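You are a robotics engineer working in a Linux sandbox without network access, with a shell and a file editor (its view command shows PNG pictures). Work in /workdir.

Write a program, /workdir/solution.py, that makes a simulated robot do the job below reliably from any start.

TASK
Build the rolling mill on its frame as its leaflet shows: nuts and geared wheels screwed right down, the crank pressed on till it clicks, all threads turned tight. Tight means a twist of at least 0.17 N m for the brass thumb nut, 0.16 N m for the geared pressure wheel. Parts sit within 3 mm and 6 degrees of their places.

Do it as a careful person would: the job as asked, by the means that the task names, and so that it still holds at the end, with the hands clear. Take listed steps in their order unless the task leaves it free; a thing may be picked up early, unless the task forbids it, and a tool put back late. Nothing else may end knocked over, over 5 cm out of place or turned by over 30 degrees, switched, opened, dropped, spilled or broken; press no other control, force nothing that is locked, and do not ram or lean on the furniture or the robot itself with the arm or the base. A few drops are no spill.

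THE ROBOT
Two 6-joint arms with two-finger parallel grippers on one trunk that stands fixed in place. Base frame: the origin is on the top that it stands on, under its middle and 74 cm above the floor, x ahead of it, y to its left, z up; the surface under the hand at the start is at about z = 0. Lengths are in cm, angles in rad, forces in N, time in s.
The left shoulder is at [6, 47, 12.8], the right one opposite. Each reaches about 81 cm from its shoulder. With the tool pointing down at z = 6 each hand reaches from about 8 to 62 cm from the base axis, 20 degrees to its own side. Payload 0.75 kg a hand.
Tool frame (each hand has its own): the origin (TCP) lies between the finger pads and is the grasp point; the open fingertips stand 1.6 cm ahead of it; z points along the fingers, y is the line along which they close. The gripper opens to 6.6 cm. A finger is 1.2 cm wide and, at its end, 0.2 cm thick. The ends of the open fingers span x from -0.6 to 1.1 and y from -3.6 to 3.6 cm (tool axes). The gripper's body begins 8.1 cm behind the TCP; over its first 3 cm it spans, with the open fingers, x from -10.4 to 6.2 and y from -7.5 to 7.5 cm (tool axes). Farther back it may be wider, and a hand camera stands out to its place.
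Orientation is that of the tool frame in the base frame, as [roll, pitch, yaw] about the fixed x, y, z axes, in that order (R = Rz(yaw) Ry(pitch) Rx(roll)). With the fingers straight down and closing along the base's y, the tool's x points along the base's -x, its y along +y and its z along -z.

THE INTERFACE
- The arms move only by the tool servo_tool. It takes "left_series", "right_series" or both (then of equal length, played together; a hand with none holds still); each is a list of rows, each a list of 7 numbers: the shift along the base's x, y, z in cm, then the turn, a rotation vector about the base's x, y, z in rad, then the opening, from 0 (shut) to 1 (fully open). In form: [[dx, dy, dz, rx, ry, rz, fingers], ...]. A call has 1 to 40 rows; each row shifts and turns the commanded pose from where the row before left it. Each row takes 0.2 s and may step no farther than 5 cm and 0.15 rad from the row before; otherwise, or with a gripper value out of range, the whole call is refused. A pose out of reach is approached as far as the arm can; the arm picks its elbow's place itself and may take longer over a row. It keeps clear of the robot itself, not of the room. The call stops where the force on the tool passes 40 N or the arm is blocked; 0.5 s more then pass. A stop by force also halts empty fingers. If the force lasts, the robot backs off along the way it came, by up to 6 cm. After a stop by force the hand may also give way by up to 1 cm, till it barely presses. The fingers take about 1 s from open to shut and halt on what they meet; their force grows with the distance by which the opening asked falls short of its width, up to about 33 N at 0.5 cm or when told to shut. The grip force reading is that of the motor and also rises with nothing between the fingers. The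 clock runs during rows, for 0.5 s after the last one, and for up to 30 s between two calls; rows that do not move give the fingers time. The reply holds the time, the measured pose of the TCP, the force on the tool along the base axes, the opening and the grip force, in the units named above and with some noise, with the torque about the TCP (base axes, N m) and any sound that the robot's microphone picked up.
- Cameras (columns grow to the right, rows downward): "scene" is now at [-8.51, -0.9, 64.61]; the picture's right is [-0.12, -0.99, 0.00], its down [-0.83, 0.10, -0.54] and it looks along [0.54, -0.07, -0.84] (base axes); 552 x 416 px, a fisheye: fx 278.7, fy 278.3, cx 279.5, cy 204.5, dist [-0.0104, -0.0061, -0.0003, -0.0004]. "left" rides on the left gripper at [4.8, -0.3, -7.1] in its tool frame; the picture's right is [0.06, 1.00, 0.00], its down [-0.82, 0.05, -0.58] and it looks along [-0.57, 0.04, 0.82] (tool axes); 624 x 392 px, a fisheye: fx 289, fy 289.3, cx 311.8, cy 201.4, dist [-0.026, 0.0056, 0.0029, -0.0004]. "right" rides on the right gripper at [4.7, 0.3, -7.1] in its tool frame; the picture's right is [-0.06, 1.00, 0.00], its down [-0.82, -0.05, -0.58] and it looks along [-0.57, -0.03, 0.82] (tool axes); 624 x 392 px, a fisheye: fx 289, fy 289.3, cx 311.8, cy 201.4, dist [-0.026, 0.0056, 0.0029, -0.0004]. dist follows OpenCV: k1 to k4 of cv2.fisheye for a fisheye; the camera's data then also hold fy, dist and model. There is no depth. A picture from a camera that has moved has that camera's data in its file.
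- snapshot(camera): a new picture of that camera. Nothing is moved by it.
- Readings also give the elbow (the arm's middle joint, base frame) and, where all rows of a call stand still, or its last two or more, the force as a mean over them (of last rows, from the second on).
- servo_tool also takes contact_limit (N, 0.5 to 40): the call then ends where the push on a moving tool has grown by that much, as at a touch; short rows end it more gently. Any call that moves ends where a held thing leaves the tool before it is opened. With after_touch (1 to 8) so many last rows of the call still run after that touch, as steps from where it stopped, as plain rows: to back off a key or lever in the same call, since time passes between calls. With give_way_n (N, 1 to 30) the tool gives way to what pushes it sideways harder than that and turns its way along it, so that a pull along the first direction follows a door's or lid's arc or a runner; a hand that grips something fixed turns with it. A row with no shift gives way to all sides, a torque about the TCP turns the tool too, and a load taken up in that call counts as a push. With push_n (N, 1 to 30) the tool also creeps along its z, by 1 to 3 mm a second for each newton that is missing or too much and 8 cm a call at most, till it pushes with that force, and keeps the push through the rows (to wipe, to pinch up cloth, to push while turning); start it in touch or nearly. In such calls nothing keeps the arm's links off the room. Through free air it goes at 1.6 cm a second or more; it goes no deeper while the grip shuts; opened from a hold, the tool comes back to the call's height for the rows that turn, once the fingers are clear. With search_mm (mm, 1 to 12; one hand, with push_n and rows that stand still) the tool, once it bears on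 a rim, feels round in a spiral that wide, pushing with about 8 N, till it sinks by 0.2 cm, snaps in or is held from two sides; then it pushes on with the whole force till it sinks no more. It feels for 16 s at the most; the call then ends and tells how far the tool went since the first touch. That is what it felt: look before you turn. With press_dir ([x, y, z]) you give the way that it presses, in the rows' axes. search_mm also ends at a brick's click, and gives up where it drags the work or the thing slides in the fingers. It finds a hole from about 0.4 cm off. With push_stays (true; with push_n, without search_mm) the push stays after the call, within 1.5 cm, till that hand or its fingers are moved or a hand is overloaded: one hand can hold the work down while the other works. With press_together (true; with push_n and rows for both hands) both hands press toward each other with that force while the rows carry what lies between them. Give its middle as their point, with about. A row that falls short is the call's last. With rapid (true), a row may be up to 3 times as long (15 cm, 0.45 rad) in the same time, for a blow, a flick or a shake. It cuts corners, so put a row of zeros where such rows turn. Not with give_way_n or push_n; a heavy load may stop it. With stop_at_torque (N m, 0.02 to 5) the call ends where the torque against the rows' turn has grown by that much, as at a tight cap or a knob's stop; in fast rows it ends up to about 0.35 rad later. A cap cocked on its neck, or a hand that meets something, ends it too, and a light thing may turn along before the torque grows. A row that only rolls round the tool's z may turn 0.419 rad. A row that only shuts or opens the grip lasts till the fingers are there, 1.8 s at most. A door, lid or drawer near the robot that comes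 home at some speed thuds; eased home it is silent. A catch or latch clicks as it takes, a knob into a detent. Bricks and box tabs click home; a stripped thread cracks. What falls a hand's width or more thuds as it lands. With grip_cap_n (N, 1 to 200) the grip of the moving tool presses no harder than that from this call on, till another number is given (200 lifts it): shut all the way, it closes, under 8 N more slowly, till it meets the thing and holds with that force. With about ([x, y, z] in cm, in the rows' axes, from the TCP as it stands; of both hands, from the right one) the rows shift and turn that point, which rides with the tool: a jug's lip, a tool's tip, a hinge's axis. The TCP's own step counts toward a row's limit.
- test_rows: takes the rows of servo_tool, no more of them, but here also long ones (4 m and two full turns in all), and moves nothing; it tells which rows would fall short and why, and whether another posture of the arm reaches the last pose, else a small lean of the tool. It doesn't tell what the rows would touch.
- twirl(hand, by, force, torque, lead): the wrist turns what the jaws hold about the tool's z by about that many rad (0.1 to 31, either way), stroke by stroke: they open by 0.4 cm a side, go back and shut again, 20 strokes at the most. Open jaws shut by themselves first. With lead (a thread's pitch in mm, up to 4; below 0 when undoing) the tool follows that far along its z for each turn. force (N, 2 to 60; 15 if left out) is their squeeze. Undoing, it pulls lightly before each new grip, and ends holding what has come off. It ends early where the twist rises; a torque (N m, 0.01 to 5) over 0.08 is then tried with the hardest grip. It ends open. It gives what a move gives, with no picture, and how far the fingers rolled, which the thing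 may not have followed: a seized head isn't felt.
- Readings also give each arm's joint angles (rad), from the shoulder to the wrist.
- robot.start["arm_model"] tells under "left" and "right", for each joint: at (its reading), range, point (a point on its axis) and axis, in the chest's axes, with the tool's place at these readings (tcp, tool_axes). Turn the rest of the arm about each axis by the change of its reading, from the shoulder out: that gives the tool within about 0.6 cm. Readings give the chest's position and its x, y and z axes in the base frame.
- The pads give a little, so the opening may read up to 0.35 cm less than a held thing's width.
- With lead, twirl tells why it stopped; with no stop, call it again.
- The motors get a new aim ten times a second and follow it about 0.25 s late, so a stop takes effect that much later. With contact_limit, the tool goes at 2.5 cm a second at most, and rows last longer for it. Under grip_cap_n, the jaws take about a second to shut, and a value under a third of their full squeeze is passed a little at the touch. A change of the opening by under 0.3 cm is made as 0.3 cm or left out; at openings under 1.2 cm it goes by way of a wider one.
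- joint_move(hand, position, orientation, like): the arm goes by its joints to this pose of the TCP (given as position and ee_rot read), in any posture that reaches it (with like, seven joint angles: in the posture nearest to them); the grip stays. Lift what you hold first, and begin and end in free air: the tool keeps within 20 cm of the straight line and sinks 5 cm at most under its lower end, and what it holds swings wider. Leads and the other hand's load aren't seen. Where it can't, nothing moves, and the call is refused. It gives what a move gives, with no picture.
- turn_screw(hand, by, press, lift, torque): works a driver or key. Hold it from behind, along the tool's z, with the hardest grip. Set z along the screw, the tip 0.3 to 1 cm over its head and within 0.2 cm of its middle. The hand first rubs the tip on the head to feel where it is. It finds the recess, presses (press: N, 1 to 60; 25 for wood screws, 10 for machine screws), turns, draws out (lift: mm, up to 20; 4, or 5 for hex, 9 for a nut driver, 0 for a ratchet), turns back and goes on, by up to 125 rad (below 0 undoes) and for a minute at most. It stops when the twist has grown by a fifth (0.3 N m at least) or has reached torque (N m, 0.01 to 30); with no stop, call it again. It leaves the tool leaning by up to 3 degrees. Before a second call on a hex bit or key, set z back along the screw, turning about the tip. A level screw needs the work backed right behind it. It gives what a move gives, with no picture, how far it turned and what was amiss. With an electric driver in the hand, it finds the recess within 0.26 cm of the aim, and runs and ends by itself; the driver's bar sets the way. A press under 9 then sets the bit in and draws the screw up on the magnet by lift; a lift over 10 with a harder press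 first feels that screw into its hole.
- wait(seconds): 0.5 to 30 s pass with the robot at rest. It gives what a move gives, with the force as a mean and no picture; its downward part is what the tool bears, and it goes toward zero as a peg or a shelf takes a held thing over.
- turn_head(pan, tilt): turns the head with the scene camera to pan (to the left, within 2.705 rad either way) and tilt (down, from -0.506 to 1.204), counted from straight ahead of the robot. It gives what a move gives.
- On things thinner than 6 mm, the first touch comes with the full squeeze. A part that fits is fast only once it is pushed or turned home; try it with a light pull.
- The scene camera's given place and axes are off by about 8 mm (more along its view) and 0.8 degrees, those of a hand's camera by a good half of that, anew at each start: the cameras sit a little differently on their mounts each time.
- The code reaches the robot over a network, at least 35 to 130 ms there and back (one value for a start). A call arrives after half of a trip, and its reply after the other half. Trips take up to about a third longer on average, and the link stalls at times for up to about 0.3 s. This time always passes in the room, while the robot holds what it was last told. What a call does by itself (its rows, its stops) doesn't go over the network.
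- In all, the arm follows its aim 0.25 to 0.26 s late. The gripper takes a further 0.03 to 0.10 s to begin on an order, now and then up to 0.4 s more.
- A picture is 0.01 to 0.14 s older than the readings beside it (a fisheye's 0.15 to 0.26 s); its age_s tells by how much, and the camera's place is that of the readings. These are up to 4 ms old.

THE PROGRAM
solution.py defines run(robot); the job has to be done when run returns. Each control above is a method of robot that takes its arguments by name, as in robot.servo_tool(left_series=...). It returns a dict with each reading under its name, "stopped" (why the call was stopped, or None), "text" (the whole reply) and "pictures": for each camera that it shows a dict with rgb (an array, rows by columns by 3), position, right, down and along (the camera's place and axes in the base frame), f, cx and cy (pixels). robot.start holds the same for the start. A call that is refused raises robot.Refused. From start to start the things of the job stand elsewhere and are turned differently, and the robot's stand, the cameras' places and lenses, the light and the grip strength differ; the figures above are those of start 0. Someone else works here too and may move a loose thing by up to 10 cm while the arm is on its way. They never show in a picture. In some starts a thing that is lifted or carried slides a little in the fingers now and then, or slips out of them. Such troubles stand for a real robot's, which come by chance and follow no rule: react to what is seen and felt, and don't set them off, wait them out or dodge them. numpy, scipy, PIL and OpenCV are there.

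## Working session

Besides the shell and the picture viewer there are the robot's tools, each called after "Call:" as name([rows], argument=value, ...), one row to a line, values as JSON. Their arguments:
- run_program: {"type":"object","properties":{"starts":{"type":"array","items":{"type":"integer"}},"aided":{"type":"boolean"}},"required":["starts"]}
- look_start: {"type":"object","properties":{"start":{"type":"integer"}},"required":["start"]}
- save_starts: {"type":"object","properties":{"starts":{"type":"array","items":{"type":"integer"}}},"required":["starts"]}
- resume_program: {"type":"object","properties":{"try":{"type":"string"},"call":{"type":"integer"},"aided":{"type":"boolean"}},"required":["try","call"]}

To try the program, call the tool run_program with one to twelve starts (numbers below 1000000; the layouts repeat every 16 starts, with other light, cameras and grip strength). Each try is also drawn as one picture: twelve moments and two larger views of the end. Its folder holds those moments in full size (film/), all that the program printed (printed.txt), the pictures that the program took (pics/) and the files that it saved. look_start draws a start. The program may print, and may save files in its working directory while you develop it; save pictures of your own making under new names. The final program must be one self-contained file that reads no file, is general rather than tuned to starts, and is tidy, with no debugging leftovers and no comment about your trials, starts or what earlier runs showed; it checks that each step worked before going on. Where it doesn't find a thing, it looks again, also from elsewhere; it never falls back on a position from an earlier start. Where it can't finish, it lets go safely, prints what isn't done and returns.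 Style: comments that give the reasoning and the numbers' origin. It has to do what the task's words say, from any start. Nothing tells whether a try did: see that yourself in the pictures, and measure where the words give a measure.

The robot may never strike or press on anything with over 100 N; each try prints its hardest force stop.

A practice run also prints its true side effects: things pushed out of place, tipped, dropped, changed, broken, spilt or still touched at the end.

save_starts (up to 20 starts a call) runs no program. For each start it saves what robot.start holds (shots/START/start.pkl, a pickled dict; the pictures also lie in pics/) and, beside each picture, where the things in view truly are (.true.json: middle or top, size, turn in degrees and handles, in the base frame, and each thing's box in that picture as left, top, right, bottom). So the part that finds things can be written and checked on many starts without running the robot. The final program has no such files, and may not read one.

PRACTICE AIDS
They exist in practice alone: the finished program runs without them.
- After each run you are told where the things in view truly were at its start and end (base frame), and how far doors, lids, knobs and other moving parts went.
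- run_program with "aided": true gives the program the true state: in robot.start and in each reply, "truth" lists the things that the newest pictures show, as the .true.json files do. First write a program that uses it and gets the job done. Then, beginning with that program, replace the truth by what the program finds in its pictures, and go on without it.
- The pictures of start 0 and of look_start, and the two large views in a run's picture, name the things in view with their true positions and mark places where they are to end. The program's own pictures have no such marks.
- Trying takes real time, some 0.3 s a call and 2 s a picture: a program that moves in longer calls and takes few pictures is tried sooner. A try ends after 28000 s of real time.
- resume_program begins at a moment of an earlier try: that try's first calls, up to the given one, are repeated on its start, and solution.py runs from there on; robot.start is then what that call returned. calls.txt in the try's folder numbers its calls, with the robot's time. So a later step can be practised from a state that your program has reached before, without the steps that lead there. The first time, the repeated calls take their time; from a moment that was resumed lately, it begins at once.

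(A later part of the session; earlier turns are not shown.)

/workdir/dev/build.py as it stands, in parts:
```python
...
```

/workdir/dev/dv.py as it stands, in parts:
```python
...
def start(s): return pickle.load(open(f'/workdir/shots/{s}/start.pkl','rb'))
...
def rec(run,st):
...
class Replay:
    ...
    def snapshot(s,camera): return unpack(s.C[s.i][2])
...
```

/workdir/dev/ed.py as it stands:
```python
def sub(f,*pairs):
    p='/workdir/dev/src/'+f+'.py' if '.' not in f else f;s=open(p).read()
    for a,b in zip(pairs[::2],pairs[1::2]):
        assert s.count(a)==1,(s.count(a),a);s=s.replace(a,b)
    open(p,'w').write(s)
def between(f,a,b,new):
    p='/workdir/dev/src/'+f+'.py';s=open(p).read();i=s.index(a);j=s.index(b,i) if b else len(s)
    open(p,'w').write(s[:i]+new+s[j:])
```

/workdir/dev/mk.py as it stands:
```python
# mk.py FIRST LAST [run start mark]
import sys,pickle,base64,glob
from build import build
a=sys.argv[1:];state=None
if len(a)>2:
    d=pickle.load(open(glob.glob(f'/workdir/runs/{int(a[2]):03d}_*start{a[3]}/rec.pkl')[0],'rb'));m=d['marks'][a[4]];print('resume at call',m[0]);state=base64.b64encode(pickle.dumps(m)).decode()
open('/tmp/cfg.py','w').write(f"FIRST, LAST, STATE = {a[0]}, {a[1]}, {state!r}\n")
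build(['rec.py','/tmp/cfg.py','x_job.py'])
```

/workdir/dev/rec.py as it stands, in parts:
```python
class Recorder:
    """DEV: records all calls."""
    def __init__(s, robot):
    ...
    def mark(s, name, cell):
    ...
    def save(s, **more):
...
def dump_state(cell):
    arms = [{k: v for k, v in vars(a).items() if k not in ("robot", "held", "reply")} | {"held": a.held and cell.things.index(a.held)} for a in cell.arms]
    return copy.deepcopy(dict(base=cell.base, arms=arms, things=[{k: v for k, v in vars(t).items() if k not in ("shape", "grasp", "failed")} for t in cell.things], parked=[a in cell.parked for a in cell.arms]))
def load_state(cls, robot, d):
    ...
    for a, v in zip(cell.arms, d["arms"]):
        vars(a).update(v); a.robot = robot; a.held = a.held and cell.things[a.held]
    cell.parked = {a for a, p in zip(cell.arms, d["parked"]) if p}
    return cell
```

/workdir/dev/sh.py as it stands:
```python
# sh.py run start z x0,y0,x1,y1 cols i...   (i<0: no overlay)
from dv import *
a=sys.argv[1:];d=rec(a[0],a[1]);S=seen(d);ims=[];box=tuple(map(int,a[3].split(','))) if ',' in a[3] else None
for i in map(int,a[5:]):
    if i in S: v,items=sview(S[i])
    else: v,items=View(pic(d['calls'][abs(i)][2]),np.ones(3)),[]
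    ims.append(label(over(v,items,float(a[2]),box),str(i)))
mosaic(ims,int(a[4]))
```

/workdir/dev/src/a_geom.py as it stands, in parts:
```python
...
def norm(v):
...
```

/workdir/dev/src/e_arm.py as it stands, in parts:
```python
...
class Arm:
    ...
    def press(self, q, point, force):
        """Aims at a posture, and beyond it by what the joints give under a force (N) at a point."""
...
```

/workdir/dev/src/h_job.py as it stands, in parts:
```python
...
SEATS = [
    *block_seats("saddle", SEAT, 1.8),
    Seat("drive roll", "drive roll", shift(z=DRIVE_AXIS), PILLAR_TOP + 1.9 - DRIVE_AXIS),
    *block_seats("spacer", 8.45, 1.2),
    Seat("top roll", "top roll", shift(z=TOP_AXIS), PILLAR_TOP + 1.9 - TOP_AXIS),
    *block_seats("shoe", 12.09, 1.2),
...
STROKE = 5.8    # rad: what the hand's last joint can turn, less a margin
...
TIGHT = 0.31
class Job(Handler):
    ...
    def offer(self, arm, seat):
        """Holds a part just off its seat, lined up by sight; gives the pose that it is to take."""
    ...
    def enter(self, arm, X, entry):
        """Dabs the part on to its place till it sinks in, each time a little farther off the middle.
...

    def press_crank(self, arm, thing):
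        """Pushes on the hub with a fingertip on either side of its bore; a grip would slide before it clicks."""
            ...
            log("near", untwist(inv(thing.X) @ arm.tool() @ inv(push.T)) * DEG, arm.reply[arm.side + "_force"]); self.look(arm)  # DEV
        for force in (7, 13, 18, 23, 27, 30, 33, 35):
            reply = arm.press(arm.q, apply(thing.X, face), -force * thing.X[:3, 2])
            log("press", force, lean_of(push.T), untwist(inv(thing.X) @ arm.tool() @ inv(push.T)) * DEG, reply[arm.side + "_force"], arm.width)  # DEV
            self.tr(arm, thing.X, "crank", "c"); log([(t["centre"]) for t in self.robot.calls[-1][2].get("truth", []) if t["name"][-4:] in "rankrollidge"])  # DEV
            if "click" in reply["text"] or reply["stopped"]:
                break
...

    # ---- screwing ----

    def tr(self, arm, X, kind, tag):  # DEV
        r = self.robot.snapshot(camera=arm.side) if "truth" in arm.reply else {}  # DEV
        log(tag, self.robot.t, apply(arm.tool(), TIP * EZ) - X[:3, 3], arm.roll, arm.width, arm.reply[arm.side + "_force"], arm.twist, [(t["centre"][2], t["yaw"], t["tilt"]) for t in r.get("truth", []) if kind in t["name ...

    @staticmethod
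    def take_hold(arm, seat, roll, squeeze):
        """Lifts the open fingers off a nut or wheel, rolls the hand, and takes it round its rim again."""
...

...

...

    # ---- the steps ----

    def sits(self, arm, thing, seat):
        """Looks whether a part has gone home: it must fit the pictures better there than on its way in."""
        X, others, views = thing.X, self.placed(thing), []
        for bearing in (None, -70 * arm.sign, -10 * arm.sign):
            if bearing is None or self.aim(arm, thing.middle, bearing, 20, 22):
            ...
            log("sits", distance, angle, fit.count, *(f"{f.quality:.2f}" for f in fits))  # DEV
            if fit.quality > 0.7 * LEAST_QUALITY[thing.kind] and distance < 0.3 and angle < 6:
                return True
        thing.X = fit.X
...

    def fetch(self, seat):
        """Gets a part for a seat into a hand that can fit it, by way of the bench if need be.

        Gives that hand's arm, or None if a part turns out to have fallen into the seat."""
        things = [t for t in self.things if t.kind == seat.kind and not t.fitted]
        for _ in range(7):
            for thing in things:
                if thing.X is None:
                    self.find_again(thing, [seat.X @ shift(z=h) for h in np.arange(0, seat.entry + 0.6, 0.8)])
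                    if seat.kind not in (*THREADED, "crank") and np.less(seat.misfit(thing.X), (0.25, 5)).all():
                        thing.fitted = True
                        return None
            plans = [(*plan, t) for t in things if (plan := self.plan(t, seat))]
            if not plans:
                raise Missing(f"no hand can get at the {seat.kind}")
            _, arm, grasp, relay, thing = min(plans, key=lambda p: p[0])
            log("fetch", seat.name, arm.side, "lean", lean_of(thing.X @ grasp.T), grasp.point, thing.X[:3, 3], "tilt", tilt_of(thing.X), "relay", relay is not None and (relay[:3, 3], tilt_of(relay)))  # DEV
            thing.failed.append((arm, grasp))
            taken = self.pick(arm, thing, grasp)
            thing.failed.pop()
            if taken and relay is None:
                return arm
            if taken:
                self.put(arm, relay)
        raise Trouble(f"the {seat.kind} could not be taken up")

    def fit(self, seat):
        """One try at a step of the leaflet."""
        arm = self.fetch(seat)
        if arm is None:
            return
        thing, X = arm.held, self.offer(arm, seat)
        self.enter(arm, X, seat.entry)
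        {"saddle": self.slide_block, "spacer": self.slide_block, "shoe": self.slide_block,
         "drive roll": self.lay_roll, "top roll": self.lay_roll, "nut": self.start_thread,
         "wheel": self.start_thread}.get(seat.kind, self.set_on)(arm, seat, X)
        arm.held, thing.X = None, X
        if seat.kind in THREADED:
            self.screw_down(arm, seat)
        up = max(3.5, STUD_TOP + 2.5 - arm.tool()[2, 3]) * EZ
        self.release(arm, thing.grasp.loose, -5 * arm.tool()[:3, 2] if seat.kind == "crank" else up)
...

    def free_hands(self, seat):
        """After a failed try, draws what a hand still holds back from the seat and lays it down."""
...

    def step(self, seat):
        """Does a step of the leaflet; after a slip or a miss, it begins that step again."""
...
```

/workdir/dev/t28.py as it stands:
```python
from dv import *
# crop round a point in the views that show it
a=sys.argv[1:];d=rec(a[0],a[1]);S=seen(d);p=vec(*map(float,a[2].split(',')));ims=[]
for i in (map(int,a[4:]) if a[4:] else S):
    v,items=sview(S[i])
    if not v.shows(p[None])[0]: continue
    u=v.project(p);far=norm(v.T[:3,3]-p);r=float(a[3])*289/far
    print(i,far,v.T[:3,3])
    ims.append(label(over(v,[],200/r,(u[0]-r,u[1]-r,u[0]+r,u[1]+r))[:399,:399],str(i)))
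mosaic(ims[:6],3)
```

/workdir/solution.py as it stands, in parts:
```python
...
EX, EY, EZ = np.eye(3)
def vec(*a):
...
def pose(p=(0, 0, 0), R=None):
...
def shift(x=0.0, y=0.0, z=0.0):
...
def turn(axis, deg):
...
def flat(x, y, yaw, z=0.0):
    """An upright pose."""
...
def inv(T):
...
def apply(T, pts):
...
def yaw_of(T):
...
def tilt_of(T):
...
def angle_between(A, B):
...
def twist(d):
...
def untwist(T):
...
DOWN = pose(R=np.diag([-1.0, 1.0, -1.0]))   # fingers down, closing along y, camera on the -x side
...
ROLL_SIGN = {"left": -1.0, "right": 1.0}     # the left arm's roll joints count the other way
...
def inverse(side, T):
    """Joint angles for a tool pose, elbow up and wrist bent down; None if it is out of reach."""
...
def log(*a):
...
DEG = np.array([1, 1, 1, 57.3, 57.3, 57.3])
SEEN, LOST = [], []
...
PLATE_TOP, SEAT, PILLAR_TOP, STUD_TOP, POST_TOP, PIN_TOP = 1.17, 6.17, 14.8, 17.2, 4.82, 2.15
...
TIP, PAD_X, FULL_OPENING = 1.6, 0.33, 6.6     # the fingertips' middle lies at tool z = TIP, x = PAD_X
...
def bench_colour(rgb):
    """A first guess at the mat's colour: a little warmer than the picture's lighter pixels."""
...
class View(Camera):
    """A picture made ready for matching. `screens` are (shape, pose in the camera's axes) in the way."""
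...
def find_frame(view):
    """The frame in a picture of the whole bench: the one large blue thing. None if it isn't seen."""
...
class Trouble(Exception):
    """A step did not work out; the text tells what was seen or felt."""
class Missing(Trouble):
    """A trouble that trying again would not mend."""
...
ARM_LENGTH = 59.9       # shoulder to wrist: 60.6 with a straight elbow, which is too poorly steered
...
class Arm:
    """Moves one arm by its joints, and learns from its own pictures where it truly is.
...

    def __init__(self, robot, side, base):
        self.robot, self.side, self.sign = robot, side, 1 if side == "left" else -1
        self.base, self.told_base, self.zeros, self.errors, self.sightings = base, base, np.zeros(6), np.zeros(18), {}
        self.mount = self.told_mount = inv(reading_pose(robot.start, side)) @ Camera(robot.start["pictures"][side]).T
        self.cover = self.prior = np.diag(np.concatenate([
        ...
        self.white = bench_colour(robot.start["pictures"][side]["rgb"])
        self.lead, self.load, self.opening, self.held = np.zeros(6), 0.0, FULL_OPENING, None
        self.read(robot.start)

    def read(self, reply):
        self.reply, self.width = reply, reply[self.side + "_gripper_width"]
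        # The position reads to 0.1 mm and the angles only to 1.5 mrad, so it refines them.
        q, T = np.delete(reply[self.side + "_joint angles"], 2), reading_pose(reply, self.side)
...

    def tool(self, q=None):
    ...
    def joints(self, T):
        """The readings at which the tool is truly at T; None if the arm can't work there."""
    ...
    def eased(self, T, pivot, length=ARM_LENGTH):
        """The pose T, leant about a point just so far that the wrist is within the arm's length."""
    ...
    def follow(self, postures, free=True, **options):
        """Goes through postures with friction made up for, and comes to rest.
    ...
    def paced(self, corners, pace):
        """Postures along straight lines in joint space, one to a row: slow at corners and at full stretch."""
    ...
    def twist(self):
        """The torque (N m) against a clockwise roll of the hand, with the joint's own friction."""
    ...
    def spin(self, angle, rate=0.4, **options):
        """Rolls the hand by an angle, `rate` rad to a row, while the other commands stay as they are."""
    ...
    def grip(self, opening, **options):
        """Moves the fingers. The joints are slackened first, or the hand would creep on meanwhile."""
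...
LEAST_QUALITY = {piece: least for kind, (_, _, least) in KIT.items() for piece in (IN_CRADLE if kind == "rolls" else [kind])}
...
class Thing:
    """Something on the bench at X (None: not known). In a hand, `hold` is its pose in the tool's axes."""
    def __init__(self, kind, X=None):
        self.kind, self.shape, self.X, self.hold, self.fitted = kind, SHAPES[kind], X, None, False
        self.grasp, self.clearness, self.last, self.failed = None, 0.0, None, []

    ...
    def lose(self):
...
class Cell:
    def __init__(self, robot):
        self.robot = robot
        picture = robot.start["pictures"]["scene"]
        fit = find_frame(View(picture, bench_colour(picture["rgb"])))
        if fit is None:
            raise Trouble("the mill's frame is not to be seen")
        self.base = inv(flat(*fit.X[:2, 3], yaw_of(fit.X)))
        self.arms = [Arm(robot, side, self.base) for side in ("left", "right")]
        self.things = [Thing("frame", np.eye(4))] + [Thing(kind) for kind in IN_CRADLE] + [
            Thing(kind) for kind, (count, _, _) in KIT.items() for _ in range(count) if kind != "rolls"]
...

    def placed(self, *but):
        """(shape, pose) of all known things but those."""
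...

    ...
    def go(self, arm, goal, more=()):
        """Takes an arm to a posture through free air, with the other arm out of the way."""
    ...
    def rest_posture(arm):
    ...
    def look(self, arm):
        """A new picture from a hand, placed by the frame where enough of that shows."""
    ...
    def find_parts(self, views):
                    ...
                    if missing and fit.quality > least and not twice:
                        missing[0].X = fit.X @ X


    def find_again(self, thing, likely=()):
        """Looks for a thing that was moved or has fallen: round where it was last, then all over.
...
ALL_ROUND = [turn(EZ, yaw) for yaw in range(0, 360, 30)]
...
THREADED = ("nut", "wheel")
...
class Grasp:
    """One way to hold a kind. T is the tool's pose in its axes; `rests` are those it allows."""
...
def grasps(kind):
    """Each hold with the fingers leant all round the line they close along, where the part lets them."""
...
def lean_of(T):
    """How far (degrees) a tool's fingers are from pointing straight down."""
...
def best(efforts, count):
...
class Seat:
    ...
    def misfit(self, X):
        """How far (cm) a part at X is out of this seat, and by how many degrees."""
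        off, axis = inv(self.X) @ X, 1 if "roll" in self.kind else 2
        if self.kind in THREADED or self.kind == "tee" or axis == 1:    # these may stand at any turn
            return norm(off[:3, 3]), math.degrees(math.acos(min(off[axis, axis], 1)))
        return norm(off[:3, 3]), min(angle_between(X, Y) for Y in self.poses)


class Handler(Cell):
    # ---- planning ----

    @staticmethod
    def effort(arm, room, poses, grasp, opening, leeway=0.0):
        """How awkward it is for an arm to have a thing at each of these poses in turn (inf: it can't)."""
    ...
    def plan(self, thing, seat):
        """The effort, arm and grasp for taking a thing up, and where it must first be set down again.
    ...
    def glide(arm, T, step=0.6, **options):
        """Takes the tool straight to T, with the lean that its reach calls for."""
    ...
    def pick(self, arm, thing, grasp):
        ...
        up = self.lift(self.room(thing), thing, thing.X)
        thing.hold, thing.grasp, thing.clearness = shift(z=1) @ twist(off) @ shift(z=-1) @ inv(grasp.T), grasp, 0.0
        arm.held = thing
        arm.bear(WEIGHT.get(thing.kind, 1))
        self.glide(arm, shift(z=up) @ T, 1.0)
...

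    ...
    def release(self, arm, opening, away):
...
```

```bash
cd /workdir/dev && python t28.py 24 4 0,-7,8.4 3.5 14 23 27 29 49 && python sh.py 24 4 1 - 2 29 45 >/dev/null && cp ../pics/a.png ../pics/b.png && python t28.py 24 4 0,-7,8.4 3.5 12 14 23 27 29 49 >/dev/null
```

```text
14 9.175928897865615 [  0.3  -11.61  16.33]
23 12.22741311893766 [ -0.23 -19.22   8.69]
27 10.144610357406615 [ -0.32 -17.14   8.68]
29 9.85247105256562 [ -0.1  -16.85   8.38]
49 12.823175630510981 [ -0.21 -19.82   8.28]
```

View /workdir/pics/a.png

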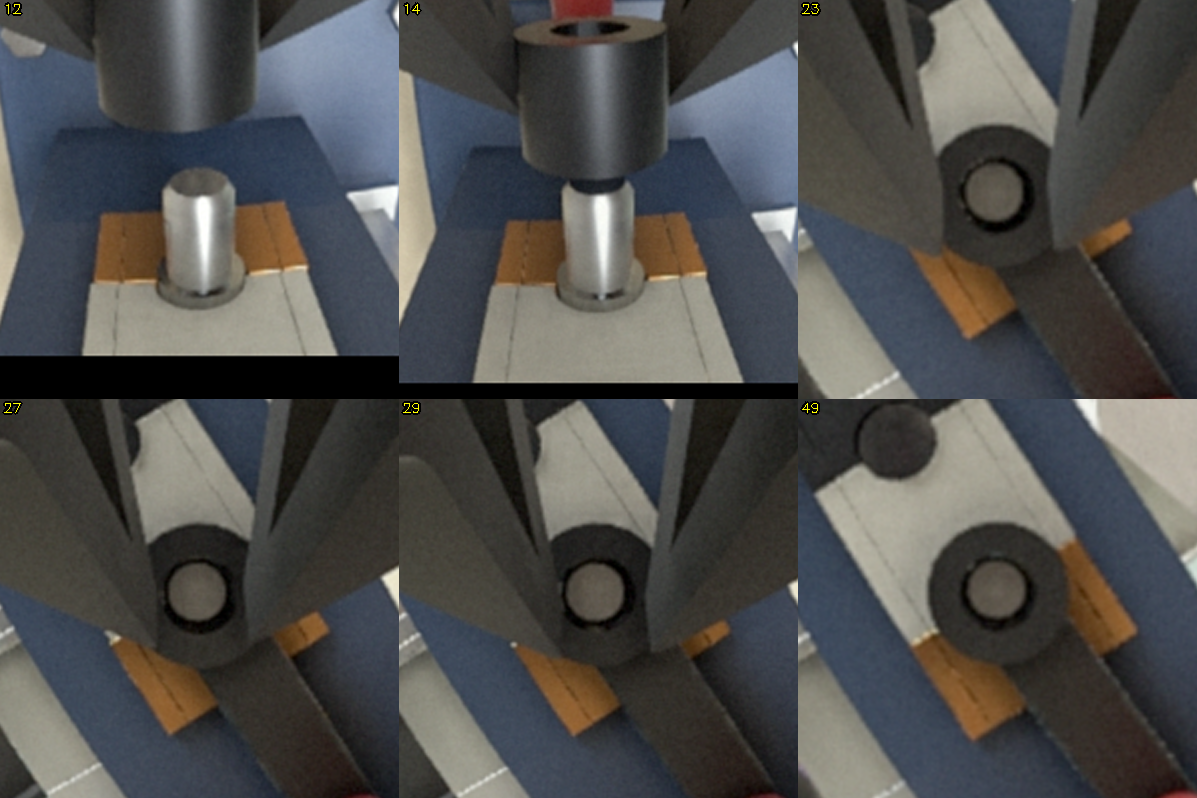

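View /workdir/pics/b.png

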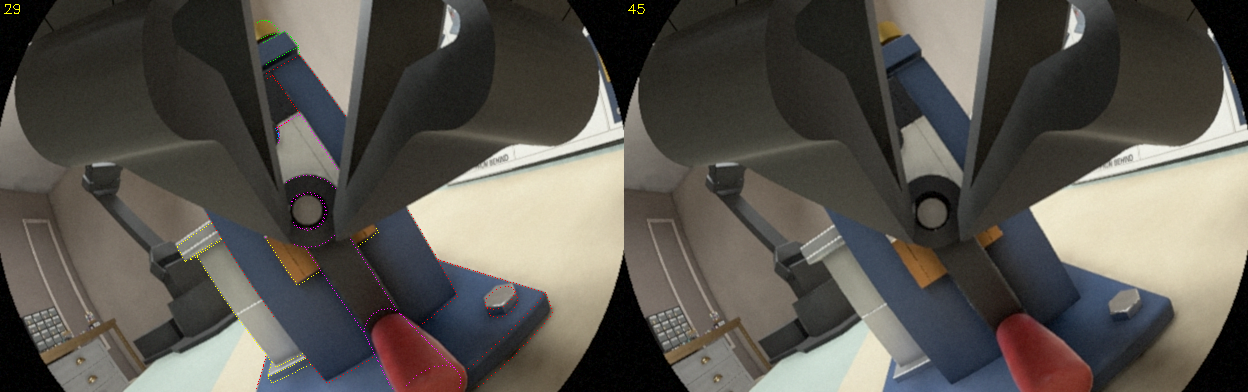

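```bash
cd /workdir/dev && python - <<'E'
from ed import *
sub('h_job','''        for force in (7, 13, 18, 23, 27, 30, 33, 35):
            reply = arm.press(arm.q, apply''','''        touch = arm.q
        for force in (10, 20, 30, 38, 44, 50, 55, 60, 65):
            reply = arm.press(touch, apply''','''if "click" in reply["text"] or reply["stopped"]:''','''if "click" in reply["text"] or reply["stopped"] or norm(reply[arm.side + "_force"]) > 35:''')
E
python mk.py 16 17 20 4 "crank"
```

```text
resume at call 780
2158 lines
```

Call:
resume_program(try="020_start4", call=780, aided=true)

```text
start 4: the program ran to its end; ended at 1264 s after 52 calls; force stops 0; side effects: none; picture: runs/025_start4/film.png
truly, at the start (base frame, cm): bronze bearing saddle middle [43.7, 10.8, 1.2], turned 76.0 degrees; bronze bearing saddle middle [46.9, 20.0, 1.2], turned 143.0 degrees; long drive roll middle [32.0, 36.8, 2.8], turned -17.0 degrees; white bearing spacer middle [44.0, 49.7, 1.8], turned 116.0 degrees; white bearing spacer middle [21.7, 36.6, 1.8], turned -27.0 degrees; short top roll middle [38.6, 35.7, 2.8], turned -17.0 degrees; black bearing shoe middle [19.3, 14.6, 1.2], turned -41.0 degrees; black bearing shoe middle [32.6, -0.8, 1.2], turned -122.0 degrees; mill bridge middle [24.6, -14.6, 2.4], turned 154.0 degrees; pinion tee handle middle [46.5, -7.5, 6.5], turned 90.0 degrees; gear guard middle [58.9, -20.3, 6.7], turned -12.0 degrees; feed guide middle [7.4, -15.0, 4.8], turned -176.0 degrees; brass thumb nut middle [17.7, 8.4, 0.7], turned 48.0 degrees; geared pressure wheel middle [44.9, 3.6, 3.0], turned 14.0 degrees; brass thumb nut middle [13.5, 3.5, 0.7], turned -41.0 degrees; geared pressure wheel middle [54.1, -11.2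, 3.0], turned -93.0 degrees
truly, at the end (base frame, cm): bronze bearing saddle middle [32.0, 8.9, 7.4], turned -90.0 degrees; long drive roll middle [32.0, 12.9, 8.5], turned 0.0 degrees; white bearing spacer middle [32.0, 8.9, 10.3], turned 90.0 degrees; short top roll middle [32.1, 13.8, 12.1], turned 0.0 degrees; black bearing shoe middle [32.0, 8.8, 13.3], turned -90.0 degrees; mill bridge middle [32.0, 13.1, 17.4], turned -90.0 degrees; pinion tee handle middle [31.9, 13.1, 19.9], turned 90.0 degrees; gear guard middle [32.1, 20.7, 7.9], turned -90.0 degrees; feed guide middle [27.4, 13.0, 6.0], turned -90.0 degrees; brass thumb nut middle [34.7, 8.9, 16.9], turned -94.0 degrees; geared pressure wheel middle [32.0, 17.2, 17.5], turned 25.0 degrees; brass thumb nut middle [29.3, 17.1, 16.9], turned 26.0 degrees; geared pressure wheel middle [32.0, 9.0, 17.5], turned -115.0 degrees; mill crank middle [31.9, 4.7, 5.7], turned 180.0 degrees; screw holder middle [46.5, -7.5, 2.5], turned -90.0 degrees; brass finial middle [29.0, -23.5, 1.1], turned 90.0 degrees
sim 1264.0 real 154 cpu 3 calls 53 pics 19 at 12:55:59
```

```bash
cd /workdir/dev && grep -n "near\|press\|stopped\|^\[\|heard\|sits" ../runs/025_start4/log.txt | cut -c1-200 | head -40
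```

```text
35:near [ 0.    0.11  1.08 -0.05  0.22 -0.21] [-3.9, -4.1, 1.1]
38:near [ 0.06 -0.21  0.42  0.21 -0.63  0.52] [-1.6, -2.5, -1.1]
41:near [0.17 0.17 0.36 2.45 1.52 0.52] [3.8, 3.2, -0.7]
44:press 10 30.00 [ 0.17 -0.02  0.21  2.48  1.12  0.35] [-0.7, -4.7, -3.6] 1.40
47:[[32.0, 12.9, 8.5], [32.0, 13.8, 12.1], [32.0, 13.1, 17.4], [32.0, 4.6, 5.7]]
48:press 20 30.00 [ 0.12 -0.09  0.16  2.28  1.19  0.53] [-0.6, -8.7, -3.4] 1.40
51:[[32.0, 13.0, 8.5], [32.0, 13.8, 12.1], [32.0, 13.1, 17.4], [32.0, 4.6, 5.8]]
52:press 30 30.00 [ 0.07 -0.04  0.16  2.16  1.26  0.91] [-3.3, -15.8, -3.7] 1.43
55:[[32.0, 13.0, 8.5], [32.0, 13.8, 12.1], [32.0, 13.1, 17.4], [32.0, 4.6, 5.8]]
56:press 38 30.00 [ 0.04 -0.01  0.15  2.11  1.32  1.2 ] [-1.0, -18.3, -5.3] 1.43
59:[[32.0, 13.0, 8.5], [32.0, 13.8, 12.1], [32.0, 13.1, 17.4], [32.1, 4.6, 5.8]]
60:#39 servo_tool t=1250.8 None | heard: snap
61:press 44 30.00 [-0.01 -0.02  0.06  2.36  1.24  0.98] [-3.3, -20.6, -5.5] 1.43
64:[[32.0, 13.0, 8.5], [32.0, 13.8, 12.1], [32.0, 13.1, 17.4], [32.0, 4.7, 5.8]]
65:press 50 30.00 [-0.05  0.01  0.06  2.38  1.26  0.94] [-5.4, -25.3, -7.5] 1.40
68:[[32.0, 13.0, 8.5], [32.0, 13.8, 12.1], [32.0, 13.1, 17.4], [32.0, 4.7, 5.9]]
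69:press 55 30.00 [-0.1  -0.01  0.05  2.34  1.33  0.9 ] [-5.3, -27.6, -8.0] 1.40
72:[[32.0, 13.0, 8.5], [32.0, 13.8, 12.1], [32.0, 13.1, 17.4], [32.0, 4.7, 5.9]]
73:press 60 30.00 [-0.12  0.02  0.05  2.38  1.26  0.77] [-5.7, -28.0, -9.3] 1.40
76:[[32.0, 13.0, 8.5], [32.0, 13.8, 12.1], [32.0, 13.1, 17.4], [32.0, 4.7, 5.9]]
77:press 65 30.00 [-0.14  0.03  0.05  2.22  1.37  1.14] [-7.6, -35.1, -8.4] 1.40
80:[[32.0, 13.0, 8.5], [32.1, 13.8, 12.1], [32.0, 13.1, 17.4], [32.0, 4.7, 5.9]]
83:sits 0.10 1.17 231.00 0.37 0.30 0.15 0.14 0.14
```

```bash
cd /workdir/dev && grep -h "heard" ../runs/*/log.txt | sed 's/.*heard/heard/' | sort | uniq -c; grep -n "heard" ../runs/02*/log.txt | cut -c1-150; grep "press" ../runs/021_start4/log.txt | cut -c1-200 | head -20
```

```text
      1 heard: snap
      1 heard: thud / fingers rolled: 0.035 / strokes: 2 / stopped: the grip shut on nothing
      1 heard: thud / stopped in row 8 (left hand): the held thing left the tool; the commanded pose is now the measured one
../runs/025_start4/log.txt:60:#39 servo_tool t=1250.8 None | heard: snap
press 12 [-0.27  0.07  0.18 -0.03 -0.1   0.35] [-4.9, -11.3, -5.4] {'stopped': None, 'time_s': 1222.6, 'head pan, tilt': [-0.141, 1.201]}
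press 24 [-0.3   0.07  0.15 -0.11 -0.14  0.19] [-4.4, -15.2, -6.2] {'stopped': None, 'time_s': 1224.7, 'head pan, tilt': [-0.141, 1.201]}
press 32 [-0.32  0.04  0.12 -0.25 -0.14  0.21] [-3.1, -20.4, -5.6] {'stopped': None, 'time_s': 1226.7, 'head pan, tilt': [-0.141, 1.201]}
press 38 [-0.34  0.06  0.11 -0.12 -0.18  0.08] [-3.0, -22.0, -5.9] {'stopped': None, 'time_s': 1228.8, 'head pan, tilt': [-0.141, 1.201]}
press 44 [-0.44  0.06  0.03 -0.34  0.08  0.34] [-4.4, -23.1, -6.8] {'stopped': None, 'time_s': 1230.8, 'head pan, tilt': [-0.141, 1.201]}
press 50 [-0.47  0.07 -0.01 -0.09  0.09  0.16] [-4.7, -24.3, -9.8] {'stopped': None, 'time_s': 1232.9, 'head pan, tilt': [-0.141, 1.201]}
press 56 [-0.55  0.01 -0.13 -0.16  0.2   0.24] [-3.3, -23.4, -9.9] {'stopped': None, 'time_s': 1235.0, 'head pan, tilt': [-0.141, 1.201]}
```

```bash
cd /workdir/dev && python - <<'E'
from dv import *
d=rec(25,4)
r=d['calls'][39][2]; print([k for k in r]); print(r['text'][:300]); print(r.get('heard'))
print([k for k in d['calls'][40][2]], d['calls'][40][2]['text'][:200])
E
grep -n "def find_frame" -A32 src/d_fit.py; grep -n "def log" -B3 -A6 src/a_geom.py; cat build.py; sed -n 1,30p src/a_geom.py
```

```text
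['stopped', 'text', 'time_s', 'left_position', 'left_ee_rot', 'left_force', 'left_mean force', 'left_wrist_torque', 'left_gripper_width', 'left_finger_force', 'left_joint angles', 'left_elbow', 'right_position', 'right_ee_rot', 'right_force', 'right_mean force', 'right_wrist_torque', 'right_gripper_width', 'right_finger_force', 'right_joint angles', 'right_elbow', "right joints allow a turn about the tool's z of", 'chest position', 'chest axes', 'head pan, tilt', 'heard', 'truth', 'pictures']
time_s: 1250.8
left_position: [26.08, 38.0, 33.37]
left_ee_rot: [3.138, 0.147, 2.276]
left_force: [0.0, 0.4, -0.7]
left_mean force: [0.42, -0.39, 0.31]
left_wrist_torque: [0.03, 0.02, 0.01]
left_gripper_width: 6.6
left_finger_force: 0.1
left_joint angles: [0.36, -0.48, 0.0, 1.676, 0.07, 1.815, -0.48
snap
['stopped', 'text', 'taken', 'truth', 'pictures'] taken
292:def find_frame(view):
293-    """The frame in a picture of the whole bench: the one large blue thing. None if it isn't seen."""
294-    spots = grid(5, 65, -45, 45, 1.0)
295-    blue = cv2.blur(view.paint_maps()[PAINT_INDEX["blue"]], (25, 25))[None]
296-    spots = spots[view.look_up(blue, 0, view.project(spots + 3 * EZ)) > 0.4]
297-    if not len(spots):
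298-        return None
299-    poses = upright_poses(spots, range(0, 360, 6), np.eye(4))
300-    score, shown = match(view, "frame", poses, 2, view.open_pixels())
301-    fits = [Fit([view], SHAPES["frame"], X, doubt(2, 2, 1, 1, 1, 8)) for X, _ in best_apart(poses, score * shown, 3, 1.5)]
302-    fit = max(fits, key=lambda f: f.quality)
303-    return fit if fit.edges > 0.32 else None
304-
305-
306-def set_white(views):
307-    """Gives the views of one camera the mat's true colour, taken all round the frame."""
308-    spots = grid(-14, 16, -25, 25, 2)
309-    seen = [(view, spots[view.shows(spots, [(SHAPES["frame"], np.eye(4))])]) for view in views]
310-    white = np.median(np.vstack([sample(view.soft, view.project(p)[None])[0] for view, p in seen if len(p)]), 0)
311-    for view in views:
312-        view.white, view.maps = white, {}
313-    return white
314-
315-
316-def nearest_views(views, point, count):
317-    """Of (view, mask) pairs, the nearest that show a point with some room round it."""
318-    chosen = []
319-    for view, mask in sorted(views, key=lambda pair: norm(pair[0].T[:3, 3] - point)):
320-        cell = np.clip(view.project(point + 1.5 * np.vstack([np.eye(3), -np.eye(3)])) / 4, 0, vec(*mask.shape[::-1]) - 1)
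321-        if mask[cell[:, 1].astype(int), cell[:, 0].astype(int)].mean() > 0.6:
322-            chosen.append((view, mask))
323-    return chosen[:count]
324-
35-    return cv2.Rodrigues(np.asarray(w, float))[0]
36-
37-
38:def log_rot(R):
39-    return Rotation.from_matrix(R[:3, :3]).as_rotvec()
40-
41-
42-def pose(p=(0, 0, 0), R=None):
43-    T = np.eye(4)
44-    T[:3, 3] = p
import sys,glob,os
def build(extra=None,final=False,upto=None):
    out=[]
    for f in sorted(glob.glob('/workdir/dev/src/[a-z]_*.py')):
        if upto and os.path.basename(f)[0]>upto: continue
        L=[]
        for l in open(f).read().split('\n'):
            if l.endswith('# DEVHEAD'):
                if not final: L.append(open('/workdir/dev/devhead.py').read())
            elif l.endswith('# DEV'):
                if not final and not l.startswith('from '): L.append(l)
            else: L.append(l)
        out.append('\n'.join(L).strip('\n'))
    s='\n\n\n'.join(out)+'\n'
    for e in extra or []: s+='\n\n'+open(e).read()
    open('/workdir/solution.py','w').write(s);compile(s,'s','exec');print(len(s.split('\n')),'lines')
if __name__=='__main__':
    a=sys.argv[1:]
    build([x for x in a if x.endswith('.py')],'final' in a)
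import copy
import functools
import itertools
import math
import time

import cv2
import numpy as np
from scipy.sparse.csgraph import dijkstra
from scipy.spatial.transform import Rotation

# ------------------------------------------------------------------------------------------------
# Geometry.  Lengths are in cm, poses are 4 x 4 matrices, and angles written out are in degrees.
# ------------------------------------------------------------------------------------------------
EX, EY, EZ = np.eye(3)


def vec(*a):
    return np.array(a, float)


def norm(v):
    return float(np.linalg.norm(v))


def unit(v):
    return np.asarray(v, float) / max(norm(v), 1e-12)


def wrap(deg, period=360.0):
```

```bash
cd /workdir/dev && cp -r src src_bak_025 && python - <<'E'
from ed import *
sub('e_arm','''    def __init__(self, robot, side, base):
        self.robot, self.side, self.sign = robot, side, 1 if side == "left" else -1
        self.base, self.told_base, self.zeros, self.errors, self.sightings = base, base, np.zeros(6), np.zeros(18), {}
''','''    def __init__(self, robot, side):
        self.robot, self.side, self.sign = robot, side, 1 if side == "left" else -1
        self.base = self.told_base = np.eye(4)
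        self.zeros, self.errors, self.sightings = np.zeros(6), np.zeros(18), {}
''','''        self.lead, self.load, self.opening, self.held = np.zeros(6), 0.0, FULL_OPENING, None
''','''        self.lead, self.load, self.opening, self.held, self.clicked = np.zeros(6), 0.0, FULL_OPENING, None, False
''','''        # The position reads to 0.1 mm''','''        self.clicked |= any(sound in str(reply.get("heard")) for sound in ("click", "snap"))
        # The position reads to 0.1 mm''')
between('f_cell','''    def __init__(self, robot):
        self.robot = robot''','''        self.things = [Thing("frame"''','''    def __init__(self, robot):
        self.robot, self.arms = robot, [Arm(robot, side) for side in ("left", "right")]
        self.base = inv(self.see_frame())
        for arm in self.arms:
            arm.base = arm.told_base = self.base
''')
sub('f_cell','''    def placed(self, *but):''','''    def see_frame(self):
        """The frame's pose in the robot's axes; if need be, seen with the hands aside and the head turned."""
        picture = self.robot.start["pictures"]["scene"]
        for pan in (None, 0.0, 0.35, -0.35):
            if pan is not None:
                for arm in self.arms:
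                    arm.follow(arm.paced([self.rest_posture(arm)], 0.5))
                self.robot.turn_head(pan=pan, tilt=1.0)
                picture = self.robot.snapshot(camera="scene")["pictures"]["scene"]
            fit = find_frame(View(picture, bench_colour(picture["rgb"])))
            if fit:
                return flat(*fit.X[:2, 3], yaw_of(fit.X))
        raise Missing("the mill's frame is not to be seen")

    def placed(self, *but):''','''        self.grasp, self.clearness, self.last, self.failed = None, 0.0, None, []''','''        self.arm, self.grasp, self.clearness, self.last, self.failed = None, None, 0.0, None, []''','''                        missing[0].X = fit.X @ X


''','''                        missing[0].X = fit.X @ X

''')
sub('g_hand','''        thing.hold, thing.grasp, thing.clearness = shift(z=1) @ twist(off) @ shift(z=-1) @ inv(grasp.T), grasp, 0.0
        arm.held = thing
''','''        thing.hold = shift(z=1) @ twist(off) @ shift(z=-1) @ inv(grasp.T)
        thing.arm, thing.grasp, thing.clearness, arm.held = arm, grasp, 0.0, thing
''','''        return norm(off[:3, 3]), min(angle_between(X, Y) for Y in self.poses)
''','''        return norm(off[:3, 3]), min(angle_between(X, Y) for Y in self.poses)

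    def has(self, X):
        """Whether a part at X is in this seat, or on the thread or stub that will guide it there."""
        along = (inv(self.X) @ X)[2, 3].clip(0, self.entry) if self.kind in (*THREADED, "crank") else 0
        distance, angle = self.misfit(pose(-along * self.X[:3, 2]) @ X)
        return distance < 0.3 and angle < 6
''','''if self.kind in THREADED or self.kind == "tee" or axis == 1: ''','''if self.kind in (*THREADED, "tee", "crank") or axis == 1: ''')
between('h_job','    def press_crank','    # ---- screwing','''    def press_crank(self, thing):
        """Pushes on the hub with a fingertip on either side of its bore; a grip slides before it clicks."""
        X, room = thing.X, self.room(thing)
        face, before = vec(0.15, 0, 2.0), X @ shift(z=2.5)
        turns = [(R @ turn(EY, lean), np.sign(lean)) for R in ALL_ROUND for lean in (-50, -40, -30, -20, 20, 30, 40, 50)]
        pushes = [Grasp("crank", (face - 0.5 * s * R[:3, 0], 0, 1.4, None), R, False) for R, s in turns]     # by the tips' corners
        ways = best({(arm, push): self.effort(arm, room, [X @ shift(z=0.5), before], push, push.width)
                     - (lean_of(X @ push.T) / 30) ** 2 + (lean_of(push.T) / 25) ** 2
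                     for arm in self.arms for push in pushes}, 1)
        if not ways:
            raise Missing("no hand can push the crank on")
        (arm, push), = ways
        arm.opening, arm.clicked = push.width, False
        self.go(arm, arm.joints(arm.eased(before @ push.T, apply(before, push.point))))
        self.look(arm)
        self.glide(arm, X @ shift(z=1.2) @ push.T, 0.3)
        self.look(arm)
        self.glide(arm, X @ shift(z=0.1) @ push.T, 0.2, free=False)
        touch = arm.q
        # Friction and the give of the fingers take half of what is aimed at. It clicks at about 21 N.
        for force in (12, 24, 34, 42, 48, 54, 60, 65, 70):
            reply = arm.press(touch, apply(X, face), -force * X[:3, 2])
            log("press", force, lean_of(push.T), untwist(inv(X) @ arm.tool() @ inv(push.T)) * DEG, reply[arm.side + "_force"], arm.width)  # DEV
            if arm.clicked or reply["stopped"] or norm(reply[arm.side + "_force"]) > 33 or norm((arm.tool() - arm.tool(touch))[:3, 3]) > 0.8:
                break
        self.glide(arm, X @ shift(z=3) @ push.T, 0.4)
        if not arm.clicked:
            raise Trouble("the crank has not clicked")

''')
between('h_job','''    @staticmethod
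    def take_hold''','    # ---- the steps','''    def take_hold(self, thing, seat, roll, squeeze):
        """Lifts the open fingers off a nut or wheel, rolls the hand, and takes it round its rim again."""
        arm, grasp, tips = thing.arm, grasps(seat.kind)[0], seat.X[:3, 3] + (0.5 if seat.kind == "nut" else 4.9) * EZ

        def posture(up, roll):
            T = arm.eased(pose(tips + (up + TIP) * EZ) @ DOWN, tips + up * EZ, ARM_LENGTH - 0.6)
            q = inverse(arm.side, inv(arm.base) @ T) - arm.zeros
            return np.append(q[:5], ROLL_SIGN[arm.side] * roll)

        arm.grip(grasp.wide)
        if norm(arm.tool()[:3, 3] - tips) > 4:
            self.go(arm, posture(3, roll))
            self.look(arm)
        arm.follow(arm.paced([posture(2.2, arm.roll)], 1))
        arm.spin(roll - arm.roll)
        arm.follow([posture(up, roll) for up in (1.4, 0.5, 0)])
        arm.grip(0, grip_cap_n=squeeze)
        if arm.width < 0.7 * grasp.width:
            self.release(arm, grasp.wide, 3.5 * EZ)
            thing.lose()
            raise Trouble(f"the {seat.name} has come off its thread")

    def screw_down(self, thing, seat):
        """Runs a started nut or wheel down with a light grip, stroke by stroke, and turns it tight.

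        A stop on torque may turn the part back a little, so the last turns are small plain steps.
        The wheel's rim gives so long a lever that a light grip does for these too."""
        arm, (light, firm), idle = thing.arm, (14, 200) if seat.kind == "nut" else (9, 15), [0.06]
        for _ in range(16):     # a nut takes 6 turns, a wheel 4
            self.take_hold(thing, seat, -STROKE / 2, light)
            stopped = arm.spin(STROKE, stop_at_torque=0.08)["stopped"]
            self.tr(arm, seat.X, seat.kind, "spun")  # DEV
            if not stopped:
                idle.append(arm.twist)
                continue
            self.take_hold(thing, seat, -0.5, firm)
            for _ in range(16):
                arm.spin(0.05)
                self.tr(arm, seat.X, seat.kind, "tight")  # DEV
                if arm.twist - np.median(idle) > TIGHT:
                    return self.release(arm, thing.grasp.wide, 3.5 * EZ)
        self.release(arm, thing.grasp.wide, 3.5 * EZ)
        raise Missing(f"the {seat.name} does not come tight")

''')
between('h_job','    def fetch(self','    def free_hands','''    def fetch(self, seat):
        """Gets a part for a seat into a hand that can fit it, by way of the bench if need be.

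        A part that is found in the seat already is left there."""
        things = [t for t in self.things if t.kind == seat.kind and not t.fitted]
        for _ in range(7):
            for thing in things:
                if thing.X is None:
                    self.find_again(thing, [seat.X @ shift(z=h) for h in np.arange(0, seat.entry + 0.6, 0.8)])
                if seat.has(thing.X):
                    return thing
            plans = [(*plan, t) for t in things if (plan := self.plan(t, seat))]
            if not plans:
                raise Missing(f"no hand can get at the {seat.kind}")
            _, arm, grasp, relay, thing = min(plans, key=lambda p: p[0])
            log("fetch", seat.name, arm.side, "lean", lean_of(thing.X @ grasp.T), grasp.point, thing.X[:3, 3], "tilt", tilt_of(thing.X), "relay", relay is not None and (relay[:3, 3], tilt_of(relay)))  # DEV
            thing.failed.append((arm, grasp))
            taken = self.pick(arm, thing, grasp)
            thing.failed.pop()
            if taken and relay is None:
                return thing
            if taken:
                self.put(arm, relay)
        raise Trouble(f"the {seat.kind} could not be taken up")

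    def fit(self, seat):
        """One try at a step of the leaflet."""
        self.free_hands(seat)
        thing = self.fetch(seat)
        arm = thing.arm
        if arm.held:
            X, arm.clicked = self.offer(arm, seat), False
            self.enter(arm, X, seat.entry)
            {"saddle": self.slide_block, "spacer": self.slide_block, "shoe": self.slide_block,
             "drive roll": self.lay_roll, "top roll": self.lay_roll, "nut": self.start_thread,
             "wheel": self.start_thread}.get(seat.kind, self.set_on)(arm, seat, X)
            arm.held, thing.X = None, X
            if seat.kind not in THREADED:
                up = max(3.5, STUD_TOP + 2.5 - arm.tool()[2, 3]) * EZ
                self.release(arm, thing.grasp.loose, -5 * arm.tool()[:3, 2] if seat.kind == "crank" else up)
        if seat.kind in THREADED:
            self.screw_down(thing, seat)
        if not self.sits(arm, thing, seat):
            raise Trouble(f"the {seat.name} is not seen in its place")
        if seat.kind == "crank" and not arm.clicked:
            self.press_crank(thing)
        thing.fitted = True

''')
between('h_job','    def step(self',None,'''    def leave(self, seat):
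        """Lays down whatever is still held, and takes the hands clear of the mill."""
        for action, argument in [(self.free_hands, seat)] + [(self.park, arm) for arm in self.arms]:
            try:
                action(argument)
            except Trouble as trouble:
                print(f"On leaving: {trouble}")


def persist(name, action, *arguments):
    """Does a step; after a slip or a miss, it begins that step again."""
    for _ in range(8):
        log("=====", name, _, action.__self__.robot.t, len(action.__self__.robot.calls) - 1); action.__self__.robot.mark(f"{name} {_ - 1}" if _ else name, action.__self__)  # DEV
        try:
            return action(*arguments)
        except Missing:
            raise
        except Trouble as trouble:
            print(f"{name}: {trouble}")
            log("TROUBLE", trouble)  # DEV
    raise Missing(f"eight tries at the {name} have failed")


def run(robot):
    job, to_do = None, list(SEATS)
    try:
        job = Job(robot)
        persist("survey", job.survey)
        while to_do:
            persist(to_do[0].name, job.fit, to_do[0])
            to_do.pop(0)
        print("The mill is built.")
    except (Trouble, robot.Refused) as trouble:
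        print(f"Stopped: {trouble}. Not done: {', '.join(seat.name for seat in to_do)}.")
    if job:
        job.leave((to_do or SEATS)[0])
''')
sub('h_job','''        X, others, views = thing.X, self.placed(thing), []
''','''        X, others, views = min(seat.poses, key=lambda X: angle_between(X, thing.X)), self.placed(thing), []
        arm.grip(FULL_OPENING)
''','''            if fit.quality > 0.7 * LEAST_QUALITY[thing.kind] and distance < 0.3 and angle < 6:
                return True''','''            if fit.quality > 0.7 * LEAST_QUALITY[thing.kind] and seat.has(fit.X) and (distance < 0.3 or seat.kind == "crank"):
                thing.X = X
                return True''')
open('x_job.py','w').write('''real_run = run
def run(robot):
    import traceback, base64, gc
    robot = Recorder(robot); job = None
    try:
        if STATE:
            robot.offset, d = pickle.loads(base64.b64decode(STATE)); job = load_state(Job, robot, d)
            for a in job.arms: a.reply = robot.start
            for t in job.things:
                if t.fitted: t.X = min((X for s in SEATS if s.kind == t.kind for X in s.poses), key=lambda X: norm(X[:3, 3] - t.X[:3, 3]) + angle_between(X, t.X) / 100)
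        else:
            job = Job(robot); persist("survey", job.survey)
        for seat in SEATS[FIRST:LAST]:
            persist(seat.name, job.fit, seat)
        robot.mark("end", job)
        if LAST == 17: job.leave(SEATS[0]); print("The mill is built.")
    except Exception as e:
        log(traceback.format_exc()); print("FAILED", repr(e)[:200])
    finally:
        robot.save(seen=SEEN, lost=LOST, state=job and dump_state(job))
''')
sub('rec.py','''if k not in ("shape", "grasp", "failed")} for t''','''if k not in ("shape", "grasp", "failed", "arm")} | {"arm": t.arm and cell.arms.index(t.arm) + 1, "grasp": t.grasp and grasps(t.kind).index(t.grasp) + 1} for t''','''        vars(a).update(v); a.robot = robot;''','''        a.clicked = False; vars(a).update(v); a.robot = robot;''','''    cell.parked = {a''','''    for t in cell.things: t.arm = t.arm and cell.arms[t.arm - 1]; t.grasp = t.grasp and grasps(t.kind)[t.grasp - 1]
    cell.parked = {a''')
E
sed -i 's/r = self.robot.snapshot(camera=arm.side) if "truth" in arm.reply else {}  # DEV/r = {}  # DEV/' src/h_job.py; python mk.py 0 17; python -m pyflakes ../solution.py 2>&1 | head
```

```text
2215 lines
python3.13: No module named pyflakes
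```

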